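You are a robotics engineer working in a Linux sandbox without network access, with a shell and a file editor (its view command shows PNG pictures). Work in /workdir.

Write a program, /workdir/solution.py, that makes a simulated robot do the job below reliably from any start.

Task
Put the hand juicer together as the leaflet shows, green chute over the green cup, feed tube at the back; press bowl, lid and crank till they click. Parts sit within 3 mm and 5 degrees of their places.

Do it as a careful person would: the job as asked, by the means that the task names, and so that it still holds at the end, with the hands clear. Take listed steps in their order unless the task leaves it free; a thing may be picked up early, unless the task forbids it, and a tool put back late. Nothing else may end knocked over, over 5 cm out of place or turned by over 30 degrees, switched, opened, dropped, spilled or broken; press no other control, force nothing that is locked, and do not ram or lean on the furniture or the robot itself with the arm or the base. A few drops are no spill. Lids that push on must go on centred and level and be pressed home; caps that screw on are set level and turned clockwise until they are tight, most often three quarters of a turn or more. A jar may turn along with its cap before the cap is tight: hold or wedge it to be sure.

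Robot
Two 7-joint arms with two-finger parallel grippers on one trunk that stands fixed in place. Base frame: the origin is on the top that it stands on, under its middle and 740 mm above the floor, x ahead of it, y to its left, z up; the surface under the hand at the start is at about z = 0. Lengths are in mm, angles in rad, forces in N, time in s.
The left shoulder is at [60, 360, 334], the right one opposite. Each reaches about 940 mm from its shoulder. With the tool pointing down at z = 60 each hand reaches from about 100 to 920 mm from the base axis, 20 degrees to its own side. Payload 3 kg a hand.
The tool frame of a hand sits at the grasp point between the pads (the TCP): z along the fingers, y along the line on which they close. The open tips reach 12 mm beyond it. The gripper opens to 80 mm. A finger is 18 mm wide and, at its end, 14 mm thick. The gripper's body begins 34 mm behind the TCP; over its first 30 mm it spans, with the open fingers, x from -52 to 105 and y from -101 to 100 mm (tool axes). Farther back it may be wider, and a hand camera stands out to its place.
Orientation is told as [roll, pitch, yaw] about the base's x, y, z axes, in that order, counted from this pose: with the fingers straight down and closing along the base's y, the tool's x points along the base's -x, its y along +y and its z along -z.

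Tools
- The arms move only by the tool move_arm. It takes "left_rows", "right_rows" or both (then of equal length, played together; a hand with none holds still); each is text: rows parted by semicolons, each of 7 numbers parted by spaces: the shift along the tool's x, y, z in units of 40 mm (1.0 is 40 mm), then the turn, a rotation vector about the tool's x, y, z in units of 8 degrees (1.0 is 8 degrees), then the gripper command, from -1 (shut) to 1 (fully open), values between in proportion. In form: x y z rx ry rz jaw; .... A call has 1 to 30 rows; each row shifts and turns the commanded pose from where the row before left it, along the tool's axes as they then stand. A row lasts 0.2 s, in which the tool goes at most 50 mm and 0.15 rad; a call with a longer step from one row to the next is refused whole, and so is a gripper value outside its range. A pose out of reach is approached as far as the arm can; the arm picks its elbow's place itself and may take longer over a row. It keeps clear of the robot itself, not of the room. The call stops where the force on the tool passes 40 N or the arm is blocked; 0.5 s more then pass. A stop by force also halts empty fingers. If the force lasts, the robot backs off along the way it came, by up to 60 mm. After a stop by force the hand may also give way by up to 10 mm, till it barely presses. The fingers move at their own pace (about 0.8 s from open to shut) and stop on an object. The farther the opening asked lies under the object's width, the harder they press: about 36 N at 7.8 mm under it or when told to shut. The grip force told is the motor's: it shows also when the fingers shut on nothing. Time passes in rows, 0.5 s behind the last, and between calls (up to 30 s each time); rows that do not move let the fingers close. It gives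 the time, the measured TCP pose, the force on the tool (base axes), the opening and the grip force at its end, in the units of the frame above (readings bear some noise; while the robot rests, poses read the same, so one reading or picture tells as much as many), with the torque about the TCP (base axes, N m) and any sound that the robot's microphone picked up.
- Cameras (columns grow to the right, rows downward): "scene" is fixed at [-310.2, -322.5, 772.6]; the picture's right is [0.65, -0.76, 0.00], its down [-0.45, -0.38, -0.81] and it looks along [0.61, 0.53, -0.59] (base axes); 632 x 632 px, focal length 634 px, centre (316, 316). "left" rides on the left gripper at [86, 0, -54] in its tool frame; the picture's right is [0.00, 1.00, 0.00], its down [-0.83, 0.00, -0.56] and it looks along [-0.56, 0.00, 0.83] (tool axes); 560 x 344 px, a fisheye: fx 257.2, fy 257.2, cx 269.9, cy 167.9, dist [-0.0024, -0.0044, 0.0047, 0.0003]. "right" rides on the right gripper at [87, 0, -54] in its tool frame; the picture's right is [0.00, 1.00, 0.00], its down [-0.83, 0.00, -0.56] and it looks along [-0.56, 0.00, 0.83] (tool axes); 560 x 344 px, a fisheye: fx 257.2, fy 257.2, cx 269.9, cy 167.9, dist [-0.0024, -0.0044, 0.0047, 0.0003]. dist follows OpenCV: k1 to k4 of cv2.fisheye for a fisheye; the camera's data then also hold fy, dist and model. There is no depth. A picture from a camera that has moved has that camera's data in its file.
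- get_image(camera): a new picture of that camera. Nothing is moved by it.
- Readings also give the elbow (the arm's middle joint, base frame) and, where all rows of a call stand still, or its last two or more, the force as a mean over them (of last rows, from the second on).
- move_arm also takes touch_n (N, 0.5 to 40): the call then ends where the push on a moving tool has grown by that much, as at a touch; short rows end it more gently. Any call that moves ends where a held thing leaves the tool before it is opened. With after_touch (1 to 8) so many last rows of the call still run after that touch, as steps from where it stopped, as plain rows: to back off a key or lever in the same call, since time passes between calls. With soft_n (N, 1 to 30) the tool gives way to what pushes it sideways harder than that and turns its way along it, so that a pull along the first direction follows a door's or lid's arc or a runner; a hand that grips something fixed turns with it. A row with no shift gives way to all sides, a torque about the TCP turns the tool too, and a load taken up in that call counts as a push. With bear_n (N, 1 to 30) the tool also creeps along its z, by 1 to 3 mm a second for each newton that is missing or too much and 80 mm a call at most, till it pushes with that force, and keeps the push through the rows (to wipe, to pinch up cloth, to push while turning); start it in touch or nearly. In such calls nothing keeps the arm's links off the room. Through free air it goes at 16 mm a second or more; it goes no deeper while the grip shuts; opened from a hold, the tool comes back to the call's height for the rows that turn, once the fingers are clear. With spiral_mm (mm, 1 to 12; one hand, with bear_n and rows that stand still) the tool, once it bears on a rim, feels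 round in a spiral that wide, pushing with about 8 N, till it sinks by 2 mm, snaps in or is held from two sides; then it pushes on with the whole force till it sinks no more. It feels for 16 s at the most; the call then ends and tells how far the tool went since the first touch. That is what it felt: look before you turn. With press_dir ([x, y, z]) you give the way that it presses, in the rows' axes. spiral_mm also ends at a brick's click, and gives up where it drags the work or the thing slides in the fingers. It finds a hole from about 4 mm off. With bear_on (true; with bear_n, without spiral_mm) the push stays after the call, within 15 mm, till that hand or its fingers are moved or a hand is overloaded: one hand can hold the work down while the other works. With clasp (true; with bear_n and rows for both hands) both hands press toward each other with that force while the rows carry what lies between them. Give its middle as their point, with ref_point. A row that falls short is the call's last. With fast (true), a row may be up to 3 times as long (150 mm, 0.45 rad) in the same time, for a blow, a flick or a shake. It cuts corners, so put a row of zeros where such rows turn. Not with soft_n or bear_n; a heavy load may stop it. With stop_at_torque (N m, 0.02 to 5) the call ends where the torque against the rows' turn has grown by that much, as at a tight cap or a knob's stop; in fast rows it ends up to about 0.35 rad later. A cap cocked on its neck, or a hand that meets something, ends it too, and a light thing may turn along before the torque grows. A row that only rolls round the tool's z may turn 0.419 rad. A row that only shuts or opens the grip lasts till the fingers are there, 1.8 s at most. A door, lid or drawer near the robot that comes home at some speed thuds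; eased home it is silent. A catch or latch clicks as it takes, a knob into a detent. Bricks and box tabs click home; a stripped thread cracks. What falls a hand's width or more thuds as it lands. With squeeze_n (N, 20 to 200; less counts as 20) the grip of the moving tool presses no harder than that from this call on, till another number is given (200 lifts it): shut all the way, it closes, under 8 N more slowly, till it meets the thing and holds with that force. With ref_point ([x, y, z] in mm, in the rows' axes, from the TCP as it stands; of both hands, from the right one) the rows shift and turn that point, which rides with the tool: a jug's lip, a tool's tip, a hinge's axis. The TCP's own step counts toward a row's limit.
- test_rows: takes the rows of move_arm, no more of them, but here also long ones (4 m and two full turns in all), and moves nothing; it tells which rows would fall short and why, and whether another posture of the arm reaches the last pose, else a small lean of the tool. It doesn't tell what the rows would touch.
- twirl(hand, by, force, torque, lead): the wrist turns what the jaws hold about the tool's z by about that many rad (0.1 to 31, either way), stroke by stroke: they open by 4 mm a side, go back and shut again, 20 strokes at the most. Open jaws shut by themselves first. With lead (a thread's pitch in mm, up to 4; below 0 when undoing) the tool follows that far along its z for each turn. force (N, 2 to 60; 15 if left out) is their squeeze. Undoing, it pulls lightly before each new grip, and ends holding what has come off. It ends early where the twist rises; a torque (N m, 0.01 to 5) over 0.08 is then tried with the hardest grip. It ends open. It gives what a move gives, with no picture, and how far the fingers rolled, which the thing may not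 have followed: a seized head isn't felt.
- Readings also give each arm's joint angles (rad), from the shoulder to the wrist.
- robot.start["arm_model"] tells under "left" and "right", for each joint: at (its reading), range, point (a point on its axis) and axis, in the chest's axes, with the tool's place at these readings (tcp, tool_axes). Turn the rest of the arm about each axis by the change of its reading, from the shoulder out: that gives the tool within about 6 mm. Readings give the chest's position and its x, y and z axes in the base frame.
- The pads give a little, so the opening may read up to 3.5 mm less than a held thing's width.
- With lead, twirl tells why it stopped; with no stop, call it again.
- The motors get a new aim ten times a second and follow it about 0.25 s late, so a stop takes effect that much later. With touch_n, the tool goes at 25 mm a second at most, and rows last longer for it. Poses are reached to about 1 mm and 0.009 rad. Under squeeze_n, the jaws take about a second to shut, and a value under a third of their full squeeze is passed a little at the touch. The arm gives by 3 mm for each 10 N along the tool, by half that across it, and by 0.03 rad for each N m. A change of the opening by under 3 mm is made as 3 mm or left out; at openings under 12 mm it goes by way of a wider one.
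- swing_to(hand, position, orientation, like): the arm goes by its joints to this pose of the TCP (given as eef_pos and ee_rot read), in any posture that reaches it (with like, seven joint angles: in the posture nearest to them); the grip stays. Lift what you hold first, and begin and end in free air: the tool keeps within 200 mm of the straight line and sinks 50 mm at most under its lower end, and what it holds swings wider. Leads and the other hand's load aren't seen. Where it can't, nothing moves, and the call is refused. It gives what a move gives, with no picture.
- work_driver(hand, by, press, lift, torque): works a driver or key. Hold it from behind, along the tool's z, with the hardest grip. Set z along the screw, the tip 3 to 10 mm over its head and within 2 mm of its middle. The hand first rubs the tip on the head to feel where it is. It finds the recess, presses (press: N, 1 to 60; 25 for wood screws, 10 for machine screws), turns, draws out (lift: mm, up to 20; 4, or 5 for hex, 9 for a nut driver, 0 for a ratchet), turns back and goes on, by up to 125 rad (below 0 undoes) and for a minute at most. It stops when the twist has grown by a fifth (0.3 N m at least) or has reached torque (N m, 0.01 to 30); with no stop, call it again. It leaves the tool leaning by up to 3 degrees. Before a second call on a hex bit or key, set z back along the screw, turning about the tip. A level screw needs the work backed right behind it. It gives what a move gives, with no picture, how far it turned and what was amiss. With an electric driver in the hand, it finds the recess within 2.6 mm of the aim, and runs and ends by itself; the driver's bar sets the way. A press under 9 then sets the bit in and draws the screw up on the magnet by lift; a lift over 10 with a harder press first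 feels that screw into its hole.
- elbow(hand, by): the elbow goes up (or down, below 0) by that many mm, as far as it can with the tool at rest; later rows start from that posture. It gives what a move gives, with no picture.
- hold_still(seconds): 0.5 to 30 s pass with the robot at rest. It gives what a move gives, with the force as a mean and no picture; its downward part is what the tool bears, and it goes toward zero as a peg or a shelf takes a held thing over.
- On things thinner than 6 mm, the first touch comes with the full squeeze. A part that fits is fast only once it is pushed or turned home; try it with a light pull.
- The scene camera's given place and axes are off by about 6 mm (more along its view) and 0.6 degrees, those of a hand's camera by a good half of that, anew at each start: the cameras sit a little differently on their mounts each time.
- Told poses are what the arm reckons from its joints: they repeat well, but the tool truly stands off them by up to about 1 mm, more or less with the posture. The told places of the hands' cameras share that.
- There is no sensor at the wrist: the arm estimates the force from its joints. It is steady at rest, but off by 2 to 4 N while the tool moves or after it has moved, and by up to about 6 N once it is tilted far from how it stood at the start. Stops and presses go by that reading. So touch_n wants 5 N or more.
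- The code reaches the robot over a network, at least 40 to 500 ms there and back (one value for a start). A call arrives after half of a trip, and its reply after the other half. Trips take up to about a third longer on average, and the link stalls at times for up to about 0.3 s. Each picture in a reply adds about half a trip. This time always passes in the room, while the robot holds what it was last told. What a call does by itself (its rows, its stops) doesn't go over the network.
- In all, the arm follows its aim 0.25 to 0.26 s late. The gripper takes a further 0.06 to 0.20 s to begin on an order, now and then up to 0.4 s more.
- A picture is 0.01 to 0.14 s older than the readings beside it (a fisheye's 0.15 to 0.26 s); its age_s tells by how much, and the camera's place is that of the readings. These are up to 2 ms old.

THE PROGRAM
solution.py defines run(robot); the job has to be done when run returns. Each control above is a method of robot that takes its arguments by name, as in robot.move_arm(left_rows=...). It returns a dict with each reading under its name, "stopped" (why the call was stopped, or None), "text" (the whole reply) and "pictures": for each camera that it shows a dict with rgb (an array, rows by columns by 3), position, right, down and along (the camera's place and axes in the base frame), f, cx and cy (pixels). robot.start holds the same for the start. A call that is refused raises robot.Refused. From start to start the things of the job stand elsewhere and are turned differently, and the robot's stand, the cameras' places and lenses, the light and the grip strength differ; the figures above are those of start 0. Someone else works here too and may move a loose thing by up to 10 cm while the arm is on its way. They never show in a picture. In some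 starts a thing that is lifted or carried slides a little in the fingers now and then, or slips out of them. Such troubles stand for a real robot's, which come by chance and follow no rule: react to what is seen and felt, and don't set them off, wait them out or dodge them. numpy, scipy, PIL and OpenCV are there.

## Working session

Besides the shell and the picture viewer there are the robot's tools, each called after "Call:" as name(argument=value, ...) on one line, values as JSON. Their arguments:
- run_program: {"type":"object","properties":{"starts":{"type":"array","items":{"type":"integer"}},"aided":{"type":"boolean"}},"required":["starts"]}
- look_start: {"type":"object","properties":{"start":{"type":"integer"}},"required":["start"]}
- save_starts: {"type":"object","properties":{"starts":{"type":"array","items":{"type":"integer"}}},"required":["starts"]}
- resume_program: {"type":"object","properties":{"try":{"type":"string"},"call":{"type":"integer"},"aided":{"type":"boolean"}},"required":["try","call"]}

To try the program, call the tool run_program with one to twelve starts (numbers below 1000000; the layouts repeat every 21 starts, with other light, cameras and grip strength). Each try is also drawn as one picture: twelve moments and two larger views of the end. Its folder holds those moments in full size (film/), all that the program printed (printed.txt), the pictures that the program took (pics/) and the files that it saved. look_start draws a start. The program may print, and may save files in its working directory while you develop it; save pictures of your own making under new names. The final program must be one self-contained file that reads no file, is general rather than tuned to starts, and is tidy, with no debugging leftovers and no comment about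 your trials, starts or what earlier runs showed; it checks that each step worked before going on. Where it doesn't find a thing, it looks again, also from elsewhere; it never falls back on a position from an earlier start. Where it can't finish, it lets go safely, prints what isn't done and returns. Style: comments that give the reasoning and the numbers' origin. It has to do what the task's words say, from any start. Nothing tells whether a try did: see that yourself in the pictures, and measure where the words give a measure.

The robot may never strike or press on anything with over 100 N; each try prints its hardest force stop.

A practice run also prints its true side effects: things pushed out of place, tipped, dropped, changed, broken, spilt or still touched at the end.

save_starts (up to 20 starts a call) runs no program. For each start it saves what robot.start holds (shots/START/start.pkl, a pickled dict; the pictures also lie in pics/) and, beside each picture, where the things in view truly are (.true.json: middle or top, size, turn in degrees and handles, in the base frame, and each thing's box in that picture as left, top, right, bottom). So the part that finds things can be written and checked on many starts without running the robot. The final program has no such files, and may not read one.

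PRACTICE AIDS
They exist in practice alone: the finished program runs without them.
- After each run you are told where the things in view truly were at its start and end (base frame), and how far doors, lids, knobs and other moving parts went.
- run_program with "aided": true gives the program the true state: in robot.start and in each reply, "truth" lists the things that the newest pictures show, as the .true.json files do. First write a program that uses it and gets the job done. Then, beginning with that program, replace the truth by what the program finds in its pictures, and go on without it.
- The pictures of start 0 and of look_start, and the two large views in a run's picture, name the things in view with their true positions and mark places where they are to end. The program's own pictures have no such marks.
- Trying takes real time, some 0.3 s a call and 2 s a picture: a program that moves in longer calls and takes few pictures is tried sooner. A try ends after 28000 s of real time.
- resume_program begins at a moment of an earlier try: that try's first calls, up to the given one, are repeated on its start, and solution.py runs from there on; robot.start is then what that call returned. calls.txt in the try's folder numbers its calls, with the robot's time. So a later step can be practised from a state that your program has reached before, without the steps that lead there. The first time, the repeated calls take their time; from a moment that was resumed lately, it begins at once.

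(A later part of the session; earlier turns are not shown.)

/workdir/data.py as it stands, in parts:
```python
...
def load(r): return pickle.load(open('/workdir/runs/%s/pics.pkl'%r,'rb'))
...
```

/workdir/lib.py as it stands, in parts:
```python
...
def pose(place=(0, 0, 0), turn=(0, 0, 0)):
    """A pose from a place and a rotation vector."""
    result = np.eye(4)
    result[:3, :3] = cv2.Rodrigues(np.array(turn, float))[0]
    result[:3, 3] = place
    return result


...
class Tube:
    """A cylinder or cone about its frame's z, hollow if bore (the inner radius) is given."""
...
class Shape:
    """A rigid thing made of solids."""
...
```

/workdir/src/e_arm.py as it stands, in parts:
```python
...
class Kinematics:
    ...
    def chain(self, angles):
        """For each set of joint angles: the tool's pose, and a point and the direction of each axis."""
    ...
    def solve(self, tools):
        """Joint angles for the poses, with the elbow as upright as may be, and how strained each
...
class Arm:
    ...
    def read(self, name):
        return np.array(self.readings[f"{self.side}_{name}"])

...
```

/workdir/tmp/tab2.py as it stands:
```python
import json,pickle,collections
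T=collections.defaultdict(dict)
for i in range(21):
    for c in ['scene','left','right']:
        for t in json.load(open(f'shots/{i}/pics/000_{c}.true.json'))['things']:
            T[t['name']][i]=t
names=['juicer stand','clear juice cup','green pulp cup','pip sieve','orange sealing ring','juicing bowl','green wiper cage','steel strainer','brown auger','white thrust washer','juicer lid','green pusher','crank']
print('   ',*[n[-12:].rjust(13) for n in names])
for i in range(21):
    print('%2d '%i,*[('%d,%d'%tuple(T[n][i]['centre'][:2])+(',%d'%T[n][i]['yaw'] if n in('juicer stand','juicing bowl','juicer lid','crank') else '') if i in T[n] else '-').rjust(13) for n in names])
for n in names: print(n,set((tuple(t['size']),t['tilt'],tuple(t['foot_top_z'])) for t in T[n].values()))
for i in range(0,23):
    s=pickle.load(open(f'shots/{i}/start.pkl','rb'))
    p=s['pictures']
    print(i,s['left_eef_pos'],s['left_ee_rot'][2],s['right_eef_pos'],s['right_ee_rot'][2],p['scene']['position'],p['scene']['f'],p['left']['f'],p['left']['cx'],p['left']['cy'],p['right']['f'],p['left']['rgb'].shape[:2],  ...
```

```bash
cd /workdir && cat src/e_arm.py tmp/k1.py build.py dv.py data.py devlib.py
```

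```text
# ---------------------------------------------------------------------------------------------
# Arms

# move_arm's units, and steps a little under its limits of 50 mm and 0.15 rad a row.
ROW_MM, ROW_RAD = 40.0, np.radians(8)
STEP_MM, STEP_RAD = 45.0, 0.14
FULLY_OPEN = 80.0


class Kinematics:
    """An arm's joints, to tell comfortable tool poses from strained ones for many poses at once."""

    # Elbow up, forearm sloping down, fingers straight down.
    PLAIN = np.array([0, 0.2, 0, 2.2, 0, 1.15, 0])

    def __init__(self, model, chest):
        self.at, self.axes = np.array(model["at"]), unit(np.array(model["axis"]))
        self.points = apply(chest, model["point"])
        self.low, self.high = np.array(model["range"]).T
        self.tool = chest @ pose(model["tcp"], Rotation.from_matrix(np.transpose(model["tool_axes"])).as_rotvec())
        self.shoulder = self.points[0]

    def chain(self, angles):
        """For each set of joint angles: the tool's pose, and a point and the direction of each axis."""
        frames = np.tile(np.eye(4), (len(angles), 1, 1))
        points, axes = [], []
        for point, axis, turns in zip(self.points, self.axes, (angles - self.at).T):
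            points.append(frames[:, :3, :3] @ point + frames[:, :3, 3])
            axes.append(frames[:, :3, :3] @ axis)
            steps = np.tile(np.eye(4), (len(angles), 1, 1))
            steps[:, :3, :3] = Rotation.from_rotvec(turns[:, None] * axis).as_matrix()
            steps[:, :3, 3] = point - steps[:, :3, :3] @ point
            frames = frames @ steps
        return frames @ self.tool, np.stack(points, 1), np.stack(axes, 1)

    def bearing(self, tools):
        return np.arctan2(tools[..., 1, 3] - self.shoulder[1], tools[..., 0, 3] - self.shoulder[0])

    def solve(self, tools):
        """Joint angles for the poses, with the elbow as upright as may be, and how strained each
        posture is (infinite where there is none)."""
        angles = np.tile(self.PLAIN, (len(tools), 1))
        up_first, up_last = np.sign(self.chain(angles[:1])[2][0, [0, 6], 2])
        angles[:, 0] = up_first * self.bearing(tools)
        roll = up_last * (np.arctan2(-tools[:, 0, 1], tools[:, 1, 1]) - self.bearing(tools))
        middle = (self.low[6] + self.high[6]) / 2
        angles[:, 6] = middle + wrap(roll - middle)
        for _ in range(20):
            now, points, axes = self.chain(angles)
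            # 300 mm weigh as much as a rad.
            jacobian = np.concatenate([np.cross(axes, now[:, None, :3, 3] - points) / 300, axes], 2)
            error = np.hstack([(tools - now)[:, :3, 3] / 300, rotvec(tools @ inverse(now))])
            beyond = angles - np.clip(angles, self.low + 0.1, self.high - 0.1)
            springs = 0.3 * (beyond != 0) + 2e-4 * (np.arange(7) == 2)
            slack = np.where(beyond != 0, beyond, angles)
            normal = jacobian @ jacobian.transpose(0, 2, 1) + (springs + 2e-3)[..., None] * np.eye(7)
            step = np.linalg.solve(normal, jacobian @ error[..., None] - (springs * slack)[..., None])[..., 0]
            angles += step / np.maximum(1, np.abs(step).max(1, keepdims=True) / 0.4)
        # With the sixth joint near zero the wrist is straight, and the fifth would have to whirl round.
        margins = np.column_stack([angles - self.low, self.high - angles, angles[:, 5] - 0.1])
        strain = 4 * np.exp(-margins / 0.12).sum(1) + angles[:, 2] ** 2 + 0.15 * angles[:, 4] ** 2
        return angles, np.where((length(error) < 0.004) & (margins.min(1) > 0.07), strain, np.inf)


def rows_between(start, way, step_mm, step_rad):
    """The shifts and turns, in the tool's axes, that lead from a pose straight through the given ones."""
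    rows = []
    for goal in way:
        shift, turn = goal[:3, 3] - start[:3, 3], rotvec(inverse(start) @ goal)
        count = int(max(1, np.ceil(length(shift) / step_mm), np.ceil(length(turn) / step_rad)))
        for done in range(count):
            axes = (start @ pose(turn=turn * done / count))[:3, :3]
            rows.append([*(shift @ axes / count / ROW_MM), *(turn / count / ROW_RAD)])
        start = goal
    return rows


class Arm:
    def __init__(self, robot, side, readings):
        """readings is the dict of the latest readings, which both arms keep up to date."""
        self.robot, self.side, self.readings = robot, side, readings
        chest = pose(readings["chest position"], Rotation.from_matrix(np.transpose(readings["chest axes"])).as_rotvec())
        self.kinematics = Kinematics(readings["arm_model"][side], chest)
        self.mount = Mount()
        # Rows count from the commanded pose, which the robot doesn't tell: it is kept track of here.
        self.aim = self.tool
        self.opening = FULLY_OPEN
        self.sounds = []

    def read(self, name):
        return np.array(self.readings[f"{self.side}_{name}"])

    @property
    def tool(self):
        return pose(self.read("eef_pos"), Rotation.from_euler("xyz", self.read("ee_rot")).as_rotvec()) @ FINGERS_DOWN

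    @property
    def width(self):
        return float(self.read("width"))

    def text(self, rows):
        jaw = self.opening / FULLY_OPEN * 2 - 1
        return {f"{self.side}_rows": ";".join(" ".join(f"{value:.5f}" for value in [*row, jaw]) for row in rows)}

    def note(self, reply):
        self.readings.update(reply)
        if "heard" in reply:
            self.sounds.append(reply["heard"])
        return reply

    def play(self, rows, **options):
        """Runs rows in as many calls as it takes. Returns whether all of them ran to their end."""
        for first in range(0, len(rows), 30):
            reply = self.note(self.robot.move_arm(**self.text(rows[first:first + 30]), **options))
            if reply["stopped"] or any("out of reach" in key for key in reply):
                # The robot then takes the place where it is for the commanded one.
                self.aim = self.tool
                return False
        return True

    def move(self, *way, step=STEP_MM, **options):
        """Goes straight from pose to pose. Returns whether it got to the last one."""
        if not self.play(rows_between(self.aim, way, step, STEP_RAD), **options):
            return False
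        gap = inverse(way[-1]) @ self.tool
        self.aim = way[-1] if length(gap[:3, 3]) < 2.5 and length(rotvec(gap)) < 0.015 else self.tool
        return length(gap[:3, 3]) < 6

    def bear(self, force, **options):
        """Pushes straight down with that force for a second."""
        self.play([[0] * 6] * 5, bear_n=force, press_dir=list(-UP @ self.aim[:3, :3]), **options)
        self.aim = self.tool

    def grip(self, opening, **options):
        self.opening = opening
        self.play([[0] * 6], **options)

    def reaches(self, way):
        """Asks the robot whether it can follow the poses; it also knows about its mast and other arm."""
        try:
            reply = self.robot.test_rows(**self.text(rows_between(self.aim, way, np.inf, np.inf)))
        except self.robot.Refused:
            return False
        return not any("fall short" in key for key in reply)

    def look(self):
        view = View(self.robot.get_image(camera=self.side)["pictures"][self.side], self.mount, self.width)
        self.mount.learn(self.tool, view.told)
        return view


import sys; sys.path.insert(0,'/workdir')
from dv import *
import time
st=pickle.load(open('shots/0/start.pkl','rb'))
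for h in HANDS:
    a=Arm(None,h,st); k=a.kinematics
    print(k.solve(a.tool[None]),a.read('joint angles'))
a=Arm(None,'right',st); k=a.kinematics
rs=np.arange(120,900,40)
for z in (25,120,220,300):
  print('z',z,'      ',' '.join('%4d'%r for r in rs))
  for yaw,p in ((0,0),(0,.4),(0,.8),(0,-.4),(0,-.8),(0,-1.2),(1.57,.4),(1.57,.8),(1.57,1.2),(0.8,.8),(0.8,-.8)):
    T=np.array([tool_at((60+r,-360,z),yaw,p) for r in rs]); q,c=k.solve(T)
    print('yaw %.1f p %4.1f'%(yaw,p),' '.join('%4.1f'%x if x<99 else '   .' for x in c))
T=np.repeat(T,100,0); t=time.time(); k.solve(T); print(len(T),time.time()-t)
import glob,sys
def text(): return ''.join(open(f).read() for f in sorted(glob.glob('/workdir/src/*.py'))).rstrip()+'\n'
if __name__=='__main__':
    t=text(); open('/workdir/lib.py','w').write(t)
    if len(sys.argv)>1 and sys.argv[1]=='final': open('/workdir/solution.py','w').write(t)
import pickle,numpy as np,cv2,build
open('/workdir/lib.py','w').write(build.text())
import lib; from lib import *
from mont import mont
from devlib import rot
np.set_printoptions(suppress=True,linewidth=200,precision=2)
def mkviews(P,mounts):
    V=[]
    for p in P:
        h=p['cam']; v=View(p,mounts[h],p[h+'_w']); T=np.eye(4); T[:3,:3]=rot(p[h+'_rot']); T[:3,3]=p[h+'_pos']
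        mounts[h].learn(T,v.told); v.tag=p['tag']; v.h=h; v.truth=p.get('truth'); V.append(v)
    return V
def overlay(v,items,half=None,scale=3,others=(),size=420):
    c=v.project(apply(items[0][1],items[0][0].middle)); d=length(apply(items[0][1],items[0][0].middle)-v.camera[:3,3])
    half=half or min(170,int(items[0][0].reach/d*257*1.05)+6); scale=size/(2*half)
    M=np.array([[-scale,0,scale*(c[0]+half)],[0,-scale,scale*(c[1]+half)]],np.float32)
    im=cv2.warpAffine(v.rgb,M,(size,size),flags=cv2.INTER_CUBIC)
    for s,f in items:
        t=Trace(v,s,f,3,others); g=t.ridges(0.9)[:,len(t.offsets)//2]
        for p,e in zip(t.pixels@M[:,:2].T+M[:,2],g):
            cv2.circle(im,tuple((p*16).astype(int)),14,(0,255,255) if e>0.4 else (255,0,255),-1,cv2.LINE_AA,4)
    return im
from dv import *
def load(r): return pickle.load(open('/workdir/runs/%s/pics.pkl'%r,'rb'))
def calib(M,V,h,fx):
    m=M[h]; m.fix=pose(fx[:3],fx[3:])
    Q=[v for v in V if v.h==h and v.width>79] or [v for v in V if v.h==h and 71<v.width<73]
    mg=View({**Q[0].picture,'rgb':np.max([v.rgb for v in Q],0)},m,0); mg.hand=[]
    half=np.mean([v.width for v in Q])/2
    pads=Wire(*[[(x,s*(half+y),z) for x,y,z in PAD_CORNERS] for s in(-1,1)])
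    f=Fit([mg],pads,np.eye(4),[3,3,4,1e-4,1e-4,1e-4],m.told@m.fix,carried=True)
    m.fix=inverse(m.told)@inverse(f.frame)@m.told@m.fix
def set11():
    M={h:Mount() for h in HANDS}; V=mkviews(load('008_start11')+load('009_start11')+load('010_start11'),M)
    calib(M,V,'right',[1.6,-6.3,-2.8,-0.002,-0.0002,0.0072]); calib(M,V,'left',[3.5,-1.9,-3.9,0.0013,0.0061,-0.0012]); return V
def set5():
    M={h:Mount() for h in HANDS}; V=mkviews(load('007_start5'),M); V6=mkviews(load('006_start5'),M)
    calib(M,V+V6,'right',[3.4,3.8,-3.7,-0.002,0.0062,-0.0026]); M['left'].calibrate([v for v in V+V6 if v.h=='left' and 23<v.width<25][:2]); return V,V6
def tags(V,*t): return [v for v in V if v.tag in t]
def an(V,n): return tags(V,n+' above',n+' near')
import numpy as np, pickle, time
from scipy.spatial.transform import Rotation as Rot
R0=np.diag([-1.,1.,-1.])
def rot(rpy): return Rot.from_euler('xyz',rpy).as_matrix()@R0
def rpy(R): return Rot.from_matrix(R@R0).as_euler('xyz')
def down(yaw,pitch=0,roll=0): return rot([roll,pitch,yaw])
CAMP=np.array([86,0,-54.]); CAMA=np.array([-0.56,0,0.83]); CAMA/=np.linalg.norm(CAMA)
class Bot:
    def __init__(s,robot):
        s.r=robot; s.last=robot.start; s.jaw={'left':1,'right':1}; s.pics=[]; s.T={}; s.learn(robot.start)
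        s.cmd={h:s.pose(h) for h in s.jaw}
        for h in s.jaw:
            if robot.start[h+'_grasp_force']>5: s.jaw[h]=-1
    def pose(s,h): return np.array(s.last[h+'_eef_pos']),rot(s.last[h+'_ee_rot'])
    def rows(s,h,way,step=45,ang=0.14,jaw=None):
        p,R=s.cmd[h]; out=[]
        j=s.jaw[h] if jaw is None else jaw
        for q,Q in way:
            q=np.array(q,float); Q=R if Q is None else Q
            rv=Rot.from_matrix(R.T@Q).as_rotvec()
            n=int(max(1,np.ceil(np.linalg.norm(q-p)/step),np.ceil(np.linalg.norm(rv)/ang)))
            d=(q-p)/n; dR=Rot.from_rotvec(rv/n).as_matrix()
            for k in range(n):
                out.append(' '.join('%.5f'%v for v in [*(R.T@d/40),*(rv/n/np.radians(8)),j]))
                R=R@dR
            p=q
        s.end=(p,R)
        return out
    def call(s,h,rows,**kw):
        for i in range(0,len(rows),30):
            s.last=s.r.move_arm(**{h+'_rows':';'.join(rows[i:i+30])},**kw)
            if s.last['stopped']: break
        return s.last
    def go(s,h,p,R=None,step=45,ang=0.14,**kw): return s.path(h,[(p,R)],step,ang,**kw)
    def path(s,h,way,step=45,ang=0.14,**kw):
        rows=s.rows(h,way,step,ang); s.call(h,rows,**kw)
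        m=s.pose(h); c=s.end
        if s.last['stopped'] or set(kw)&{'soft_n','bear_n'}: s.cmd[h]=(m[0],c[1] if 'soft_n' not in kw and Rot.from_matrix(c[1].T@m[1]).magnitude()<0.03 else m[1])
        else:
            s.cmd[h]=c
            if np.linalg.norm(m[0]-c[0])>6: print('SHORT',m[0],c[0],s.note()); s.cmd[h]=m
        return s.last
    def note(s):
        L=s.last
        return {k:v for k,v in L.items() if not k.startswith(('left_','right_','chest','left joints','right joints')) and not k.startswith('stop') and k not in('text','truth','pictures','clock','stopped')}
    def grip(s,h,w,n=1,**kw):
        s.jaw[h]=w/40-1
        return s.call(h,['0 0 0 0 0 0 %.4f'%s.jaw[h]]*n,**kw)
    def snap(s,cam,tag=''):
        r=s.r.get_image(camera=cam)
        p=dict(r['pictures'][cam]); p['cam']=cam; p['tag']=tag
        for k in('left','right'):
            p[k+'_pos']=s.last[k+'_eef_pos']; p[k+'_rot']=s.last[k+'_ee_rot']; p[k+'_w']=s.last[k+'_width']
        p['truth']=r.get('truth'); s.learn(r)
        s.pics.append(p); return r
    def view(s,h,P,d,yaw,pitch=0):
        R=down(yaw,pitch); p=np.array(P)-R@(CAMP+CAMA*d)
        return p,R
    def save(s,n='pics.pkl'): pickle.dump(s.pics,open(n,'wb'))
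    def show(s,h,tag=''):
        L=s.last
        print(tag,'t',L['clock'],'p',L[h+'_eef_pos'],'r',L[h+'_ee_rot'],'F',L[h+'_ft_force'],'M',L[h+'_moment'],'w',L[h+'_width'],'g',L[h+'_grasp_force'],'stop',(L['stopped'] or '')[:10]+(L['stopped'] or '')[30:60],s.note() or '')
    def learn(s,r):
        for t in r.get('truth') or []: s.T[t['name']]=t
    def at(s,n): return np.array(s.T[n]['centre'],float)
    def yaw(s,n): return np.radians(s.T[n]['yaw'])
def Z(z): return np.array([0,0,z*1.])
def xy(p,z): return np.array([p[0],p[1],z*1.])
def dirv(a): return np.array([np.cos(a),np.sin(a),0])
```

```bash
cd /workdir && python3 tmp/k1.py; python3 - <<'E'
import pickle,numpy as np
st=pickle.load(open('shots/0/start.pkl','rb'))
print([k for k in st])
for h in ('left','right'):
    m=st['arm_model'][h]
    for k,v in m.items(): print(h,k,np.round(v,3).tolist() if not isinstance(v,str) else v)
print(st['text'][:1500])
E
python3 tmp/tab2.py | cut -c1-260
```

```text
(array([[-0.17, -0.27, -0.  ,  2.37,  0.  ,  1.04, -0.17]]), array([0.02])) [-0.14 -0.27 -0.03  2.37 -0.01  1.04 -0.16]
(array([[ 0.62,  0.29,  0.  ,  1.84, -0.  ,  1.01,  0.62]]), array([0.])) [ 0.55  0.29  0.07  1.84 -0.02  1.01  0.63]
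z 25         120  160  200  240  280  320  360  400  440  480  520  560  600  640  680  720  760  800  840  880
yaw 0.0 p  0.0    .    .    .    .    .    .    .    .  2.0  1.1  0.6  0.3  0.2  0.1  0.0  0.0  0.0  0.5    .    .
yaw 0.0 p  0.4    .    .    .  1.6  0.6  0.3  0.1  0.0  0.0  0.0  0.0  0.0  0.0  0.0  0.0    .    .    .    .    .
yaw 0.0 p  0.8    .  1.0  0.4  0.1  0.0  0.0  0.0  0.0  0.0  0.0  0.0  0.0  0.0    .    .    .    .    .    .    .
yaw 0.0 p -0.4    .    .    .    .    .    .    .    .    .    .    .    .    .    .    .    .  1.4  0.6  0.2    .
yaw 0.0 p -0.8    .    .    .    .    .    .    .    .    .    .    .    .    .    .    .    .    .    .    .    .
yaw 0.0 p -1.2    .    .    .    .    .    .    .    .    .    .    .    .    .    .    .    .    .    .    .    .
yaw 1.6 p  0.4    .    .    .  2.3  1.4  1.0  0.7  0.5  0.4  0.3  0.2  0.1  0.1  0.1  0.1  0.0  0.1    .    .    .
yaw 1.6 p  0.8    .    .  1.9  1.1  0.6  0.4  0.3  0.2  0.2  0.2  0.2  0.1  0.1  0.1  0.1  0.1  0.2    .    .    .
yaw 1.6 p  1.2  1.2  0.8  0.5  0.4  0.3  0.2  0.2  0.2  0.2  0.2  0.2  0.2  0.2  0.2  0.2  0.3    .    .    .    .
yaw 0.8 p  0.8  3.0  1.5  0.7  0.3  0.1  0.1  0.1  0.0  0.0  0.0  0.0  0.0  0.0  0.1    .    .    .    .    .    .
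yaw 0.8 p -0.8    .    .    .    .  2.2  1.4  1.0  0.8  0.7  0.7  0.8  0.9  1.1  1.2  1.2  1.0  0.7  0.5  0.4    .
z 120         120  160  200  240  280  320  360  400  440  480  520  560  600  640  680  720  760  800  840  880
yaw 0.0 p  0.0    .    .    .    .    .    .  1.3  0.6  0.3  0.2  0.1  0.1  0.0  0.0  0.0  0.0  0.0  0.1    .    .
yaw 0.0 p  0.4    .    .    .  1.9  0.7  0.3  0.1  0.0  0.0  0.0  0.0  0.0  0.0  0.0  0.0  0.3    .    .    .    .
yaw 0.0 p  0.8    .  1.6  0.6  0.2  0.1  0.0  0.0  0.0  0.0  0.0  0.0  0.0  0.0    .    .    .    .    .    .    .
yaw 0.0 p -0.4    .    .    .    .    .    .    .    .    .    .    .    .    .    .  2.2  1.1  0.5  0.2  0.1    .
yaw 0.0 p -0.8    .    .    .    .    .    .    .    .    .    .    .    .    .    .    .    .    .    .    .    .
yaw 0.0 p -1.2    .    .    .    .    .    .    .    .    .    .    .    .    .    .    .    .    .    .    .    .
yaw 1.6 p  0.4    .    .    .    .    .  1.4  0.6  0.3  0.2  0.1  0.1  0.1  0.1  0.0  0.0  0.0  0.0  0.1    .    .
yaw 1.6 p  0.8    .    .    .    .  1.3  0.6  0.3  0.2  0.2  0.1  0.1  0.1  0.1  0.1  0.1  0.1  0.1    .    .    .
yaw 1.6 p  1.2    .    .  1.5  0.8  0.4  0.3  0.2  0.2  0.2  0.2  0.2  0.2  0.2  0.2  0.2  0.2  0.3    .    .    .
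yaw 0.8 p  0.8    .    .  1.2  0.5  0.2  0.1  0.0  0.0  0.0  0.0  0.0  0.0  0.0  0.0  0.3    .    .    .    .    .
yaw 0.8 p -0.8    .    .    .    .    .    .  1.5  0.9  0.7  0.6  0.6  0.5  0.5  0.5  0.5  0.5  0.4  0.3  0.2  0.3
z 220         120  160  200  240  280  320  360  400  440  480  520  560  600  640  680  720  760  800  840  880
yaw 0.0 p  0.0    .    .    .    .    .  1.5  0.6  0.2  0.1  0.0  0.0  0.0  0.0  0.0  0.0  0.0  0.0  0.1    .    .
yaw 0.0 p  0.4    .    .    .  1.1  0.4  0.2  0.1  0.0  0.0  0.0  0.0  0.0  0.0  0.0  0.0    .    .    .    .    .
yaw 0.0 p  0.8    .  1.1  0.4  0.1  0.1  0.0  0.0  0.0  0.0  0.0  0.0  0.0  0.0    .    .    .    .    .    .    .
yaw 0.0 p -0.4    .    .    .    .    .    .  3.3    .    .    .  2.1  1.5  1.1  0.7  0.5  0.3  0.1  0.1  0.0  0.3
yaw 0.0 p -0.8    .    .    .    .    .    .    .    .    .    .    .    .    .    .    .    .    .    .    .  2.1
yaw 0.0 p -1.2    .    .    .    .    .    .    .    .    .    .    .    .    .    .    .    .    .    .    .    .
yaw 1.6 p  0.4    .    .    .    .  2.3  1.1  0.5  0.2  0.1  0.1  0.1  0.0  0.0  0.0  0.0  0.0  0.0  0.3    .    .
yaw 1.6 p  0.8    .    .  5.2  2.6  1.4  0.6  0.3  0.2  0.1  0.1  0.1  0.1  0.1  0.1  0.1  0.1  0.1    .    .    .
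yaw 1.6 p  1.2  4.3  3.5  2.1  1.2  0.6  0.3  0.2  0.2  0.2  0.2  0.2  0.2  0.2  0.2  0.2  0.2  0.2    .    .    .
yaw 0.8 p  0.8  3.8  2.0  0.9  0.4  0.2  0.1  0.0  0.0  0.0  0.0  0.0  0.0  0.0  0.0    .    .    .    .    .    .
yaw 0.8 p -0.8    .    .    .    .    .    .    .  1.2  0.7  0.5  0.4  0.4  0.4  0.3  0.3  0.3  0.2  0.2  0.2  0.1
z 300         120  160  200  240  280  320  360  400  440  480  520  560  600  640  680  720  760  800  840  880
yaw 0.0 p  0.0    .    .    .    .  1.2  0.6  0.2  0.1  0.0  0.0  0.0  0.0  0.0  0.0  0.0  0.0  0.0    .    .    .
yaw 0.0 p  0.4    .  1.6  0.8  0.4  0.2  0.1  0.0  0.0  0.0  0.0  0.0  0.0  0.0  0.0  0.0    .    .    .    .    .
yaw 0.0 p  0.8  0.9  0.4  0.2  0.1  0.0  0.0  0.0  0.0  0.0  0.0  0.0  0.0  0.0    .    .    .    .    .    .    .
yaw 0.0 p -0.4    .    .    .    .    .    .    .  1.2  0.6  0.4  0.3  0.3  0.2  0.2  0.1  0.1  0.0  0.0  0.0    .
yaw 0.0 p -0.8    .    .    .    .    .    .    .    .    .    .    .    .    .    .    .    .    .    .  2.0  0.8
yaw 0.0 p -1.2    .    .    .    .    .    .    .    .    .    .    .    .    .    .    .    .    .    .    .    .
yaw 1.6 p  0.4    .    .  2.8  1.9  1.1  0.5  0.2  0.1  0.1  0.0  0.0  0.0  0.0  0.0  0.0  0.0  0.0    .    .    .
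yaw 1.6 p  0.8  4.2  2.5  2.0  1.5  0.8  0.4  0.2  0.1  0.1  0.1  0.1  0.1  0.1  0.1  0.1  0.1  0.1    .    .    .
yaw 1.6 p  1.2  2.6  2.1  1.7  1.0  0.5  0.3  0.2  0.2  0.2  0.2  0.2  0.2  0.2  0.2  0.2  0.2  0.2    .    .    .
yaw 0.8 p  0.8  1.6  0.8  0.4  0.2  0.1  0.0  0.0  0.0  0.0  0.0  0.0  0.0  0.0  0.0    .    .    .    .    .    .
yaw 0.8 p -0.8    .    .    .    .    .    .  2.0  1.1  0.6  0.4  0.3  0.3  0.3  0.2  0.2  0.2  0.2  0.1  0.1  0.1
2000 0.15944790840148926
['stopped', 'text', 'clock', 'left_eef_pos', 'left_ee_rot', 'left_ft_force', 'left_moment', 'left_width', 'left_grasp_force', 'left_joint angles', 'left_elbow', 'right_eef_pos', 'right_ee_rot', 'right_ft_force', 'right_moment', 'right_width', 'right_grasp_force', 'right_joint angles', 'right_elbow', 'chest position', 'chest axes', 'pictures', 'arm_model']
left at [-0.14, -0.27, -0.027, 2.368, -0.008, 1.045, -0.164]
left range [[-2.862, 2.862], [-1.728, 1.728], [-2.862, 2.862], [0.105, 3.037], [-2.862, 2.862], [-0.576, 3.124], [-3.648, 2.077]]
left point [[60.0, 360.0, 0.0], [60.0, 360.0, 0.0], [-23.4, 348.2, 304.6], [55.0, 361.5, 326.6], [423.4, 422.3, 204.8], [423.4, 422.3, 204.8], [510.2, 436.5, 97.7]]
left axis [[0.0, 0.0, -1.0], [-0.14, 0.99, 0.0], [0.264, 0.037, -0.964], [-0.165, 0.986, -0.007], [-0.853, -0.139, 0.503], [-0.161, 0.987, 0.0], [0.001, 0.0, 1.0]]
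     juicer stand  ar juice cup  een pulp cup     pip sieve  sealing ring  juicing bowl  n wiper cage  eel strainer   brown auger  hrust washer    juicer lid  green pusher         crank
 0    348,175,-90        305,-2       560,-84       117,126       478,215   523,485,-97       215,345       148,245        205,27       478,140  375,440,-115       361,-93    431,99,-70
 1      273,116,5       297,-68      307,-177      118,-138        486,62   468,252,-90       234,330       346,284        391,-4       485,-13     56,169,71       194,-90      181,2,-2
 2     348,75,-90      265,-106      368,-202      361,-115        485,99   512,308,-71       128,213        145,82      285,-203        488,24    351,315,78      466,-208     237,82,89
 3     324,86,-81      380,-123      359,-201        159,45       462,101    479,325,87       220,339        96,144      258,-155        467,26   366,330,-87      547,-213  103,-88,-125
 4     340,56,-97      343,-124      371,-199      228,-190       480,144   461,291,-83        194,59       209,285             -        480,69    327,305,47      589,-262  200,-86,-161
 5     351,78,-89       361,-99      452,-195        168,39       491,167    509,394,80       199,304       225,150        253,54        483,92   348,327,-68       176,-52   470,-18,-97
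 6    287,402,-18       355,206       390,104        92,144       493,413  491,654,-179       184,605       284,551       203,225       490,338   349,690,-96        522,89   486,227,-92
 7     358,97,-91      302,-148      448,-205        94,-70       476,125   478,298,-90       204,321       150,175       222,-51        479,50   370,308,-90      557,-243    239,122,88
 8    363,117,-95       347,-70      393,-150      217,-123       478,115   575,367,-91       306,355        149,49       232,-43        478,40  185,212,-149      572,-257   478,-71,-90
 9     319,65,-89      292,-132      416,-202      143,-251       480,121   343,256,175       116,205       365,370       123,-49        481,46     146,85,-2      533,-219     465,12,-3
10   331,315,-100       372,123         354,0        197,33       458,327   477,514,-85       118,476       137,206       258,110       461,253     346,540,4       592,-29   464,141,-88
11     355,69,-89      347,-117      330,-201      182,-161       483,143   473,304,-98        106,95       194,-18       232,-92        484,68  337,314,-147      464,-188    229,95,102
12    369,132,-90      351,-101      353,-188       118,130       478,115   478,298,-90         249,5       191,248      170,-149        478,40   316,345,-92      561,-200   471,-156,-8
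13      236,132,6      330,-162      499,-175      160,-121       483,141   488,283,-86       210,292       397,-18        223,18        483,66   342,316,-63       49,-141     524,-2,96
14    349,104,-90      308,-110      286,-201       150,-65       476,134   469,291,-95       357,306       197,286        168,89        478,59     354,415,2        250,75  456,-194,148
15     347,74,-92      295,-121      377,-180      564,-255       470,123    429,321,51       292,275       146,240      273,-196        472,48      132,7,40       385,-95   473,-64,-89
16       282,30,8       282,-94      383,-184      161,-175        481,50   479,312,-89       308,378       133,186       104,-63       477,-25  344,186,-147      595,-252  470,-136,-93
17    347,112,-95       360,-80      189,-140       183,-53       478,115    605,359,-7       207,322       212,139        191,52        478,40   348,341,-78      544,-195   376,-189,34
18     336,68,-89      243,-129      356,-200      391,-118       478,115   464,247,-87       182,287       139,159       216,-37        478,40   342,283,115      456,-207   478,-43,-13
19    358,202,-90       382,-11      368,-202        214,17       470,133   478,298,-90       176,131       285,412      321,-133        472,58   219,296,-12       274,-61  157,-106,144
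20     298,135,-6       364,-85      345,-183      161,-146       490,143   478,298,-90       247,276         311,7       288,-87        486,68    367,275,74      548,-187    164,4,-171
juicer stand {((250.0, 104.0, 116.0), 0, (0.0, 116.0))}
clear juice cup {((54.0, 53.0, 52.0), 0, (0.0, 52.0))}
green pulp cup {((54.0, 53.0, 52.0), 0, (0.0, 52.0))}
pip sieve {((57.0, 56.0, 18.0), 0, (0.0, 18.0))}
orange sealing ring {((48.0, 46.0, 4.0), 0, (18.0, 22.0))}
juicing bowl {((144.0, 84.0, 46.0), 0, (0.0, 46.0))}
green wiper cage {((76.0, 74.0, 52.0), 0, (0.0, 52.0))}
steel strainer {((58.0, 57.0, 62.0), 0, (0.0, 62.0))}
brown auger {((39.0, 39.0, 95.0), 0, (0.0, 95.0))}
white thrust washer {((28.0, 28.0, 4.0), 0, (18.0, 23.0))}
juicer lid {((92.0, 92.0, 52.0), 0, (0.0, 52.0))}
green pusher {((36.0, 36.0, 32.0), 0, (0.0, 32.0))}
crank {((95.0, 22.0, 63.0), 90, (-3.0, 22.0)), ((95.0, 22.0, 63.0), 11, (-16.0, 65.0)), ((95.0, 22.0, 63.0), 99, (-1.0, 32.0)), ((95.0, 22.0, 63.0), 97, (2.0, 32.0)), ((95.0, 22.0, 63.0), 4, (4.0, 74.0)), ((95.0, 22.0, 63.0), 113, (-17.0, 45.0)), ((95.0, 22.0,
0 [510.0, 436.5, 331.6] -0.002 [571.8, 2.8, 271.7] 0.0 [-310.2 -322.5  772.6] 633.7 257.2 269.9 167.9 257.2 (344, 560) [60.0, 360.0, 0.0]
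1 [528.1, 388.4, 328.5] 0.0 [660.2, -121.0, 320.4] 0.0 [-134.1 -339.3  891.1] 582.3 257.2 269.9 167.9 257.2 (344, 560) [60.0, 360.0, 0.0]
2 [578.5, 208.9, 261.9] 0.0 [544.4, -229.0, 300.4] 0.0 [ 114.3   92.8 1078.5] 600.7 257.2 269.9 167.9 257.2 (344, 560) [60.0, 360.0, 0.0]
3 [573.9, 208.6, 318.3] 0.0 [617.0, -195.6, 261.9] 0.0 [ -54.3  -39.7 1079.8] 673.7 257.2 269.9 167.9 257.2 (344, 560) [60.0, 360.0, 0.0]
4 [645.6, 171.0, 267.0] -0.002 [597.2, -299.5, 283.9] 0.0 [123.6 788.2 687.9] 573.9 257.2 269.9 167.9 257.2 (344, 560) [60.0, 360.0, 0.0]
5 [586.2, 358.6, 351.6] 0.0 [634.7, -111.7, 297.7] 0.0 [ 121.7 -631.4  632.6] 785.0 257.2 269.9 167.9 257.2 (344, 560) [60.0, 360.0, 0.0]
6 [368.9, 561.4, 264.8] 0.0 [550.4, 102.4, 344.0] 0.0 [-136.  -190.3  849.3] 646.5 257.2 269.9 167.9 257.2 (344, 560) [60.0, 360.0, 0.0]
7 [507.5, 268.4, 285.3] 0.0 [555.1, -141.2, 335.0] 0.0 [128.5 943.6 539.8] 636.8 257.2 269.9 167.9 257.2 (344, 560) [60.0, 360.0, 0.0]
8 [590.5, 172.6, 324.2] 0.009 [466.0, -282.5, 359.9] 0.0 [  77.6 -697.2  728.1] 738.5 257.2 269.9 167.9 257.2 (344, 560) [60.0, 360.0, 0.0]
9 [616.8, 291.2, 302.3] 0.002 [594.5, -317.8, 355.2] 0.002 [  -2.  -157.1 1103.6] 512.7 257.2 269.9 167.9 257.2 (344, 560) [60.0, 360.0, 0.0]
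10 [495.1, 454.4, 297.0] 0.0 [694.4, -359.9, 296.8] 0.0 [-111.7 -417.1 1038.2] 689.8 257.2 269.9 167.9 257.2 (344, 560) [60.0, 360.0, 0.0]
11 [529.3, 169.0, 277.9] 0.0 [504.3, -204.6, 337.9] 0.0 [ 121.3 -108.2 1019.6] 615.3 257.2 269.9 167.9 257.2 (344, 560) [60.0, 360.0, 0.0]
12 [534.4, 346.8, 264.2] 0.004 [601.7, -216.6, 300.3] 0.0 [-96.6  12.3 886.9] 240.5 257.2 269.9 167.9 257.2 (344, 560) [60.0, 360.0, 0.0]
13 [555.2, 195.8, 338.0] 0.002 [588.6, -253.7, 352.8] 0.002 [  29.7 -264.9 1097.5] 623.4 257.2 269.9 167.9 257.2 (344, 560) [60.0, 360.0, 0.0]
14 [482.1, 286.1, 283.0] 0.002 [558.7, -175.6, 344.0] -0.001 [  18.6 -191.9 1048.3] 627.3 257.2 269.9 167.9 257.2 (344, 560) [60.0, 360.0, 0.0]
15 [485.7, 242.2, 316.3] 0.0 [493.0, -219.6, 367.3] 0.0 [  1.2 829.6 723.2] 658.0 257.2 269.9 167.9 257.2 (344, 560) [60.0, 360.0, 0.0]
16 [548.1, 112.2, 291.0] -0.003 [544.3, -387.0, 317.8] 0.0 [  50.9  -77.5 1127.8] 601.8 257.2 269.9 167.9 257.2 (344, 560) [60.0, 360.0, 0.0]
17 [521.6, 241.3, 283.4] 0.0 [616.8, -291.2, 319.9] -0.002 [  30.  -121.2 1061.1] 692.0 257.2 269.9 167.9 257.2 (344, 560) [60.0, 360.0, 0.0]
18 [643.9, 232.1, 286.7] 0.0 [694.7, -360.0, 286.7] 0.0 [  25.8  -92.3 1140.5] 747.8 257.2 269.9 167.9 257.2 (344, 560) [60.0, 360.0, 0.0]
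19 [432.6, 453.0, 370.0] 0.0 [484.2, 27.6, 341.0] 0.0 [-231.8 -318.9  766.6] 679.6 257.2 269.9 167.9 257.2 (344, 560) [60.0, 360.0, 0.0]
20 [510.8, 151.6, 366.0] 0.002 [535.1, -259.2, 288.7] 0.002 [ 113.8 -652.6  732.9] 820.6 257.2 269.9 167.9 257.2 (344, 560) [60.0, 360.0, 0.0]
21 [352.7, 420.5, 283.5] 0.002 [520.0, 11.7, 327.8] 0.0 [-265.4 -296.3  833.6] 637.7 257.2 269.9 167.9 257.2 (344, 560) [60.0, 360.0, 0.0]
22 [452.2, 329.7, 318.3] 0.001 [589.9, -120.4, 266.8] 0.0 [ 90.9 739.7 757.9] 819.5 257.2 269.9 167.9 257.2 (344, 560) [60.0, 360.0, 0.0]Traceback (most recent call last):
  File "<stdin>", line 6, in <module>
    return _wrapfunc(a, 'round', decimals=decimals, out=out)
    return _wrapit(obj, method, *args, **kwds)
    result = getattr(arr, method)(*args, **kwds)
numpy._core._exceptions._UFuncOutputCastingError: Cannot cast ufunc 'multiply' output from dtype('float64') to dtype('bool') with casting rule 'same_kind'
```

View /workdir/start0/pics/000_scene.png

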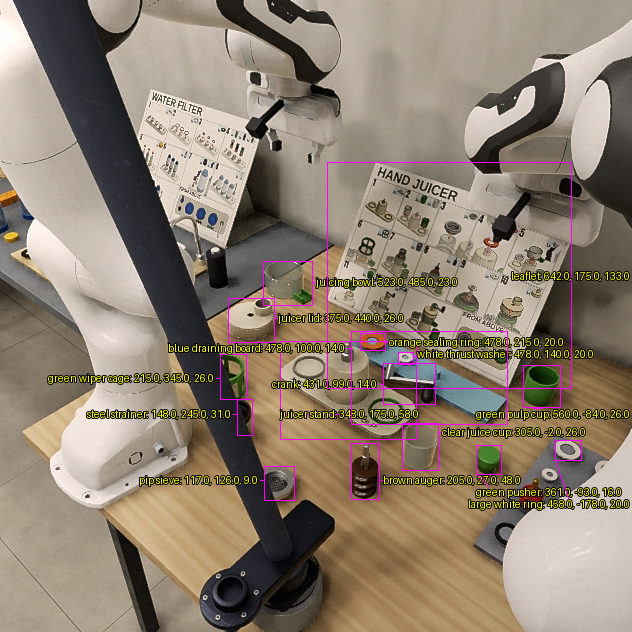

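```bash
cd /workdir && cp src/c_models.py tmp/c_models_dev.py && cat > src/c_models.py <<'E'
# ---------------------------------------------------------------------------------------------
# The juicer

# All sizes are measured on the parts. Each frame lies at the middle of the part's foot, and on the
# finished juicer all are turned like the stand's: x toward PULP, y toward the back.
CUP_REACH = 86.0
TUBE_OFFSET = 27.3
KNOB_REACH = 76.5


def cup(colour):
    return Shape(Tube(colour, 24.2, 0, 51.8, bore=24.0, top_radius=27.1), Tube(colour, 24.4, 0, 3))


COLUMN = [Tube("cream", 40.2, 12, 79.7, top_radius=36.1), Tube("cream", 36.1, 79.7, 82, top_radius=34.7),
          Tube("steel", 11, 82, 96.2), Tube("steel", 11, 96.2, 98, top_radius=9.5),
          Tube("steel", 5, 98, 114.7), Tube("steel", 5, 114.7, 116, top_radius=3.5)]
PLATE = [Box("cream", (-97.7, 97.7), (-52, 52), (0, 12)), Box("cream", (-125, 125), (-24.7, 24.7), (0, 12)),
         *[Tube("cream", 27.3, 0, 12, frame=pose((x, y, 0))) for x in (-97.7, 97.7) for y in (-24.7, 24.7)],
         Tube("green", 31, 12, 12.5, bore=25.5, frame=pose((CUP_REACH, 0, 0))),
         Tube("steel", 31, 12, 12.5, bore=25.5, frame=pose((-CUP_REACH, 0, 0)))]
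BOWL = [Tube("clear", 42, 0, 46.3, bore=39), Tube("clear", 40, 0, 3.7, bore=11.6)]
OUTLETS = [Box("green", (41.8, 73.9), (-13, 13), (1.5, 5.2)), Box("green", (41.8, 73.9), (10.2, 13), (1.5, 16.1)),
           Box("green", (41.8, 73.9), (-13, -10.2), (1.5, 16.1)),
           Tube("steel", 5.3, 42, 69.8, frame=pose((0, 0, 7.5), (0, -np.pi / 2, 0)))]
LID = [Tube("cream", 45.7, 0, 31.9, bore=42.5), Tube("cream", 43, 28, 31.9, bore=6.3)]
KNOB = pose((KNOB_REACH, 0, 0))

SHAPES = {
    "stand": Shape(*PLATE, *COLUMN),
    "clear cup": cup("clear"),
    "green cup": cup("green"),
    "sieve": Shape(Tube("steel", 28.5, 10.2, 17.7, bore=19.7), Tube("steel", 21, 0, 10.2, bore=19.7),
                   Tube("steel", 20, 0, 4)),
    "ring": Shape(Tube("orange", 23.8, 0, 3.8, bore=11.6)),
    "bowl": Shape(*BOWL, *OUTLETS),
    # The cage's six thin bars are left out, so that its turn needn't be known.
    "cage": Shape(Tube("green", 37.8, 0, 7.1, bore=34.1), Tube("green", 37.8, 40.7, 52, bore=34.1)),
    "strainer": Shape(Tube("black", 29, 51.8, 61.2, bore=25.5), Tube("steel", 25.3, 0, 51.8, top_radius=27.5)),
    "auger": Shape(Tube("brown", 19.3, 0, 48.7, top_radius=19.5), Tube("steel", 6, 48.7, 74.3),
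                   Tube("steel", 4, 74.3, 94.5)),
    "washer": Shape(Tube("white", 14, 0, 4.3, bore=6.6)),
    "lid": Shape(*LID, Tube("cream", 18.5, 31.9, 51.4, bore=15.4, frame=pose((0, TUBE_OFFSET, 0)))),
    "pusher": Shape(Tube("green", 18.3, 18, 30), Tube("green", 18.3, 30, 32.1, top_radius=16.5),
                    Tube("green", 14.4, 1.4, 18)),
    "crank": Shape(Tube("steel", 7.3, 0, 30.9), Box("steel", (0, 83.5), (-6, 6), (24, 29.2)),
                   Tube("black", 7.8, 29.2, 43, top_radius=11, frame=KNOB), Tube("black", 11, 43, 55.2, frame=KNOB),
                   Tube("black", 11, 55.2, 63, top_radius=7, frame=KNOB)),
}

# Where the parts' feet end up in the stand's frame, in the leaflet's order.
SEATS = {
    "clear cup": (-CUP_REACH, 0, 12), "green cup": (CUP_REACH, 0, 12), "sieve": (-CUP_REACH, 0, 54),
    "ring": (0, 0, 82), "bowl": (0, 0, 86), "cage": (0, 0, 90), "strainer": (0, 0, 90), "auger": (0, 0, 98),
    "washer": (0, 0, 148), "lid": (0, 0, 128), "pusher": (0, TUBE_OFFSET, 162), "crank": (0, 0, 172.5),
}


E
python3 - <<'E'
import re
s=open('/workdir/src/e_arm.py').read()
s=s.replace('''        # With the sixth joint near zero the wrist is straight, and the fifth would have to whirl round.
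        margins = np.column_stack([angles - self.low, self.high - angles, angles[:, 5] - 0.1])
''','''        margins = np.hstack([angles - self.low, self.high - angles])
''')
s=s.replace('''

def rows_between(''','''
    def swing(self, start, goal):
        """Poses between two others as the joints would pass them: round the arm's own foot, and the
        way round that the wrist can take."""
        first, last = self.solve(np.array([start, goal]))[0]
        count = int(np.abs(last - first).max() / 0.4) + 2
        return [start, *self.chain(np.linspace(first, last, count))[0][1:-1], goal]


def rows_between(''')
open('/workdir/src/e_arm.py','w').write(s)
E
python3 tmp/k1.py | head -30; python3 - <<'E'
import json
for t in json.load(open('/workdir/shots/0/pics/000_scene.true.json'))['things'] if isinstance(json.load(open('/workdir/shots/0/pics/000_scene.true.json')),dict) else json.load(open('/workdir/shots/0/pics/000_scene.true.json')): print(t)
E
```

```text
(array([[-0.17, -0.27, -0.  ,  2.37,  0.  ,  1.04, -0.17]]), array([0.02])) [-0.14 -0.27 -0.03  2.37 -0.01  1.04 -0.16]
(array([[ 0.62,  0.29,  0.  ,  1.84, -0.  ,  1.01,  0.62]]), array([0.])) [ 0.55  0.29  0.07  1.84 -0.02  1.01  0.63]
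z 25         120  160  200  240  280  320  360  400  440  480  520  560  600  640  680  720  760  800  840  880
yaw 0.0 p  0.0    .    .    .  3.9  2.0  1.4  0.6  0.2  0.1  0.0  0.0  0.0  0.0  0.0  0.0  0.0  0.0  0.5    .    .
yaw 0.0 p  0.4    .    .    .  1.4  0.5  0.2  0.1  0.0  0.0  0.0  0.0  0.0  0.0  0.0  0.0    .    .    .    .    .
yaw 0.0 p  0.8    .  1.0  0.4  0.1  0.0  0.0  0.0  0.0  0.0  0.0  0.0  0.0  0.0    .    .    .    .    .    .    .
yaw 0.0 p -0.4    .    .    .    .    .    .    .    .  2.0  0.9  0.5  0.2  0.1  0.1  0.0  0.0  0.0  0.0  0.1    .
yaw 0.0 p -0.8    .    .    .    .    .    .    .    .    .    .    .    .    .    .    .  1.7  0.7  0.3  0.2  0.4
yaw 0.0 p -1.2    .    .    .    .    .    .    .    .    .    .    .    .    .    .    .    .    .    .    .    .
yaw 1.6 p  0.4  3.7  3.4    .  2.0  1.1  0.6  0.4  0.2  0.2  0.1  0.1  0.1  0.1  0.1  0.0  0.0  0.1    .    .    .
yaw 1.6 p  0.8    .    .  1.9  1.1  0.6  0.4  0.3  0.2  0.2  0.2  0.2  0.1  0.1  0.1  0.1  0.1  0.2    .    .    .
yaw 1.6 p  1.2  1.2  0.8  0.5  0.4  0.3  0.2  0.2  0.2  0.2  0.2  0.2  0.2  0.2  0.2  0.2  0.3    .    .    .    .
yaw 0.8 p  0.8  3.0  1.5  0.7  0.3  0.1  0.1  0.0  0.0  0.0  0.0  0.0  0.0  0.0  0.1    .    .    .    .    .    .
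yaw 0.8 p -0.8    .    .    .    .  2.2  1.4  1.0  0.8  0.7  0.7  0.6  0.6  0.6  0.6  0.5  0.4  0.3  0.3  0.3    .
z 120         120  160  200  240  280  320  360  400  440  480  520  560  600  640  680  720  760  800  840  880
yaw 0.0 p  0.0    .    .    .    .    .    .  0.9  0.3  0.1  0.0  0.0  0.0  0.0  0.0  0.0  0.0  0.0  0.1    .    .
yaw 0.0 p  0.4    .    .    .  1.9  0.7  0.3  0.1  0.0  0.0  0.0  0.0  0.0  0.0  0.0  0.0  0.3    .    .    .    .
yaw 0.0 p  0.8    .  1.6  0.6  0.2  0.1  0.0  0.0  0.0  0.0  0.0  0.0  0.0  0.0    .    .    .    .    .    .    .
yaw 0.0 p -0.4    .    .    .    .    .    .    .  2.0  0.8  0.3  0.1  0.1  0.0  0.0  0.0  0.0  0.0  0.0  0.0    .
yaw 0.0 p -0.8    .    .    .    .    .    .    .    .    .    .    .    .    .    .  1.3  0.7  0.3  0.1  0.1  0.1
yaw 0.0 p -1.2    .    .    .    .    .    .    .    .    .    .    .    .    .    .    .    .    .    .    .  1.2
yaw 1.6 p  0.4    .    .    .    .    .  1.3  0.5  0.2  0.1  0.1  0.1  0.1  0.0  0.0  0.0  0.0  0.0  0.1    .    .
yaw 1.6 p  0.8    .    .    .    .  1.2  0.6  0.3  0.2  0.2  0.1  0.1  0.1  0.1  0.1  0.1  0.1  0.1    .    .    .
yaw 1.6 p  1.2    .    .  1.5  0.8  0.4  0.3  0.2  0.2  0.2  0.2  0.2  0.2  0.2  0.2  0.2  0.2  0.3    .    .    .
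yaw 0.8 p  0.8    .    .  1.2  0.5  0.2  0.1  0.0  0.0  0.0  0.0  0.0  0.0  0.0  0.0  0.3    .    .    .    .    .
yaw 0.8 p -0.8    .    .    .    .  5.0    .  1.5  0.9  0.6  0.5  0.5  0.4  0.4  0.4  0.3  0.3  0.2  0.2  0.2  0.2
z 220         120  160  200  240  280  320  360  400  440  480  520  560  600  640  680  720  760  800  840  880
yaw 0.0 p  0.0    .    .    .    .    .  1.5  0.6  0.2  0.1  0.0  0.0  0.0  0.0  0.0  0.0  0.0  0.0  0.1    .    .
yaw 0.0 p  0.4    .    .    .  1.1  0.4  0.2  0.1  0.0  0.0  0.0  0.0  0.0  0.0  0.0  0.0    .    .    .    .    .
yaw 0.0 p  0.8    .  1.1  0.4  0.1  0.1  0.0  0.0  0.0  0.0  0.0  0.0  0.0  0.0    .    .    .    .    .    .    .
{'name': 'juicer stand', 'centre': [348.0, 175.0, 58.0], 'size': [250.0, 104.0, 116.0], 'yaw': -90.0, 'tilt': 0, 'foot_top_z': [0.0, 116.0], 'box': [280, 341, 416, 439]}
{'name': 'clear juice cup', 'centre': [305.0, -2.0, 26.0], 'size': [54.0, 53.0, 52.0], 'yaw': -87.0, 'tilt': 0, 'foot_top_z': [0.0, 52.0], 'box': [402, 423, 438, 470]}
{'name': 'green pulp cup', 'centre': [560.0, -84.0, 26.0], 'size': [54.0, 53.0, 52.0], 'yaw': -16.0, 'tilt': 0, 'foot_top_z': [0.0, 52.0], 'box': [523, 365, 560, 407]}
{'name': 'pip sieve', 'centre': [117.0, 126.0, 9.0], 'size': [57.0, 56.0, 18.0], 'yaw': 28.0, 'tilt': 0, 'foot_top_z': [0.0, 18.0], 'box': [264, 466, 294, 500]}
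{'name': 'orange sealing ring', 'centre': [478.0, 215.0, 20.0], 'size': [48.0, 46.0, 4.0], 'yaw': -90.0, 'tilt': 0, 'foot_top_z': [18.0, 22.0], 'box': [360, 333, 385, 350]}
{'name': 'green wiper cage', 'centre': [215.0, 345.0, 26.0], 'size': [76.0, 74.0, 52.0], 'yaw': 159.0, 'tilt': 0, 'foot_top_z': [0.0, 52.0], 'box': [220, 354, 246, 399]}
{'name': 'steel strainer', 'centre': [148.0, 245.0, 31.0], 'size': [58.0, 57.0, 62.0], 'yaw': 5.0, 'tilt': 0, 'foot_top_z': [0.0, 62.0], 'box': [237, 399, 252, 435]}
{'name': 'brown auger', 'centre': [205.0, 27.0, 48.0], 'size': [39.0, 39.0, 95.0], 'yaw': 101.0, 'tilt': 0, 'foot_top_z': [0.0, 95.0], 'box': [351, 443, 379, 499]}
{'name': 'white thrust washer', 'centre': [478.0, 140.0, 20.0], 'size': [28.0, 28.0, 4.0], 'yaw': -90.0, 'tilt': 0, 'foot_top_z': [18.0, 23.0], 'box': [398, 352, 413, 364]}
{'name': 'green pusher', 'centre': [361.0, -93.0, 16.0], 'size': [36.0, 36.0, 32.0], 'yaw': -68.0, 'tilt': 0, 'foot_top_z': [0.0, 32.0], 'box': [476, 445, 501, 474]}
{'name': 'juicing bowl', 'centre': [523.0, 485.0, 23.0], 'size': [144.0, 84.0, 46.0], 'yaw': -97.0, 'tilt': 0, 'foot_top_z': [0.0, 46.0], 'box': [263, 261, 312, 305]}
{'name': 'juicer lid', 'centre': [375.0, 440.0, 26.0], 'size': [92.0, 92.0, 52.0], 'yaw': -115.0, 'tilt': 0, 'foot_top_z': [0.0, 52.0], 'box': [228, 298, 274, 342]}
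{'name': 'crank', 'centre': [431.0, 99.0, 14.0], 'size': [95.0, 22.0, 63.0], 'yaw': -70.0, 'tilt': 113, 'foot_top_z': [-17.0, 45.0], 'box': [383, 363, 435, 404]}
{'name': 'leaflet', 'centre': [642.0, 175.0, 133.0], 'size': [420.0, 193.0, 265.0], 'yaw': -90.0, 'tilt': 0, 'foot_top_z': [0.0, 265.0], 'box': [327, 162, 571, 388]}
{'name': 'blue draining board', 'centre': [478.0, 100.0, 14.0], 'size': [300.0, 70.0, 28.0], 'yaw': -90.0, 'tilt': 0, 'foot_top_z': [0.0, 28.0], 'box': [351, 331, 507, 424]}
{'name': 'large white ring', 'centre': [458.0, -178.0, 20.0], 'size': [38.0, 36.0, 4.0], 'yaw': -90.0, 'tilt': 0, 'foot_top_z': [18.0, 22.0], 'box': [555, 440, 581, 460]}
```

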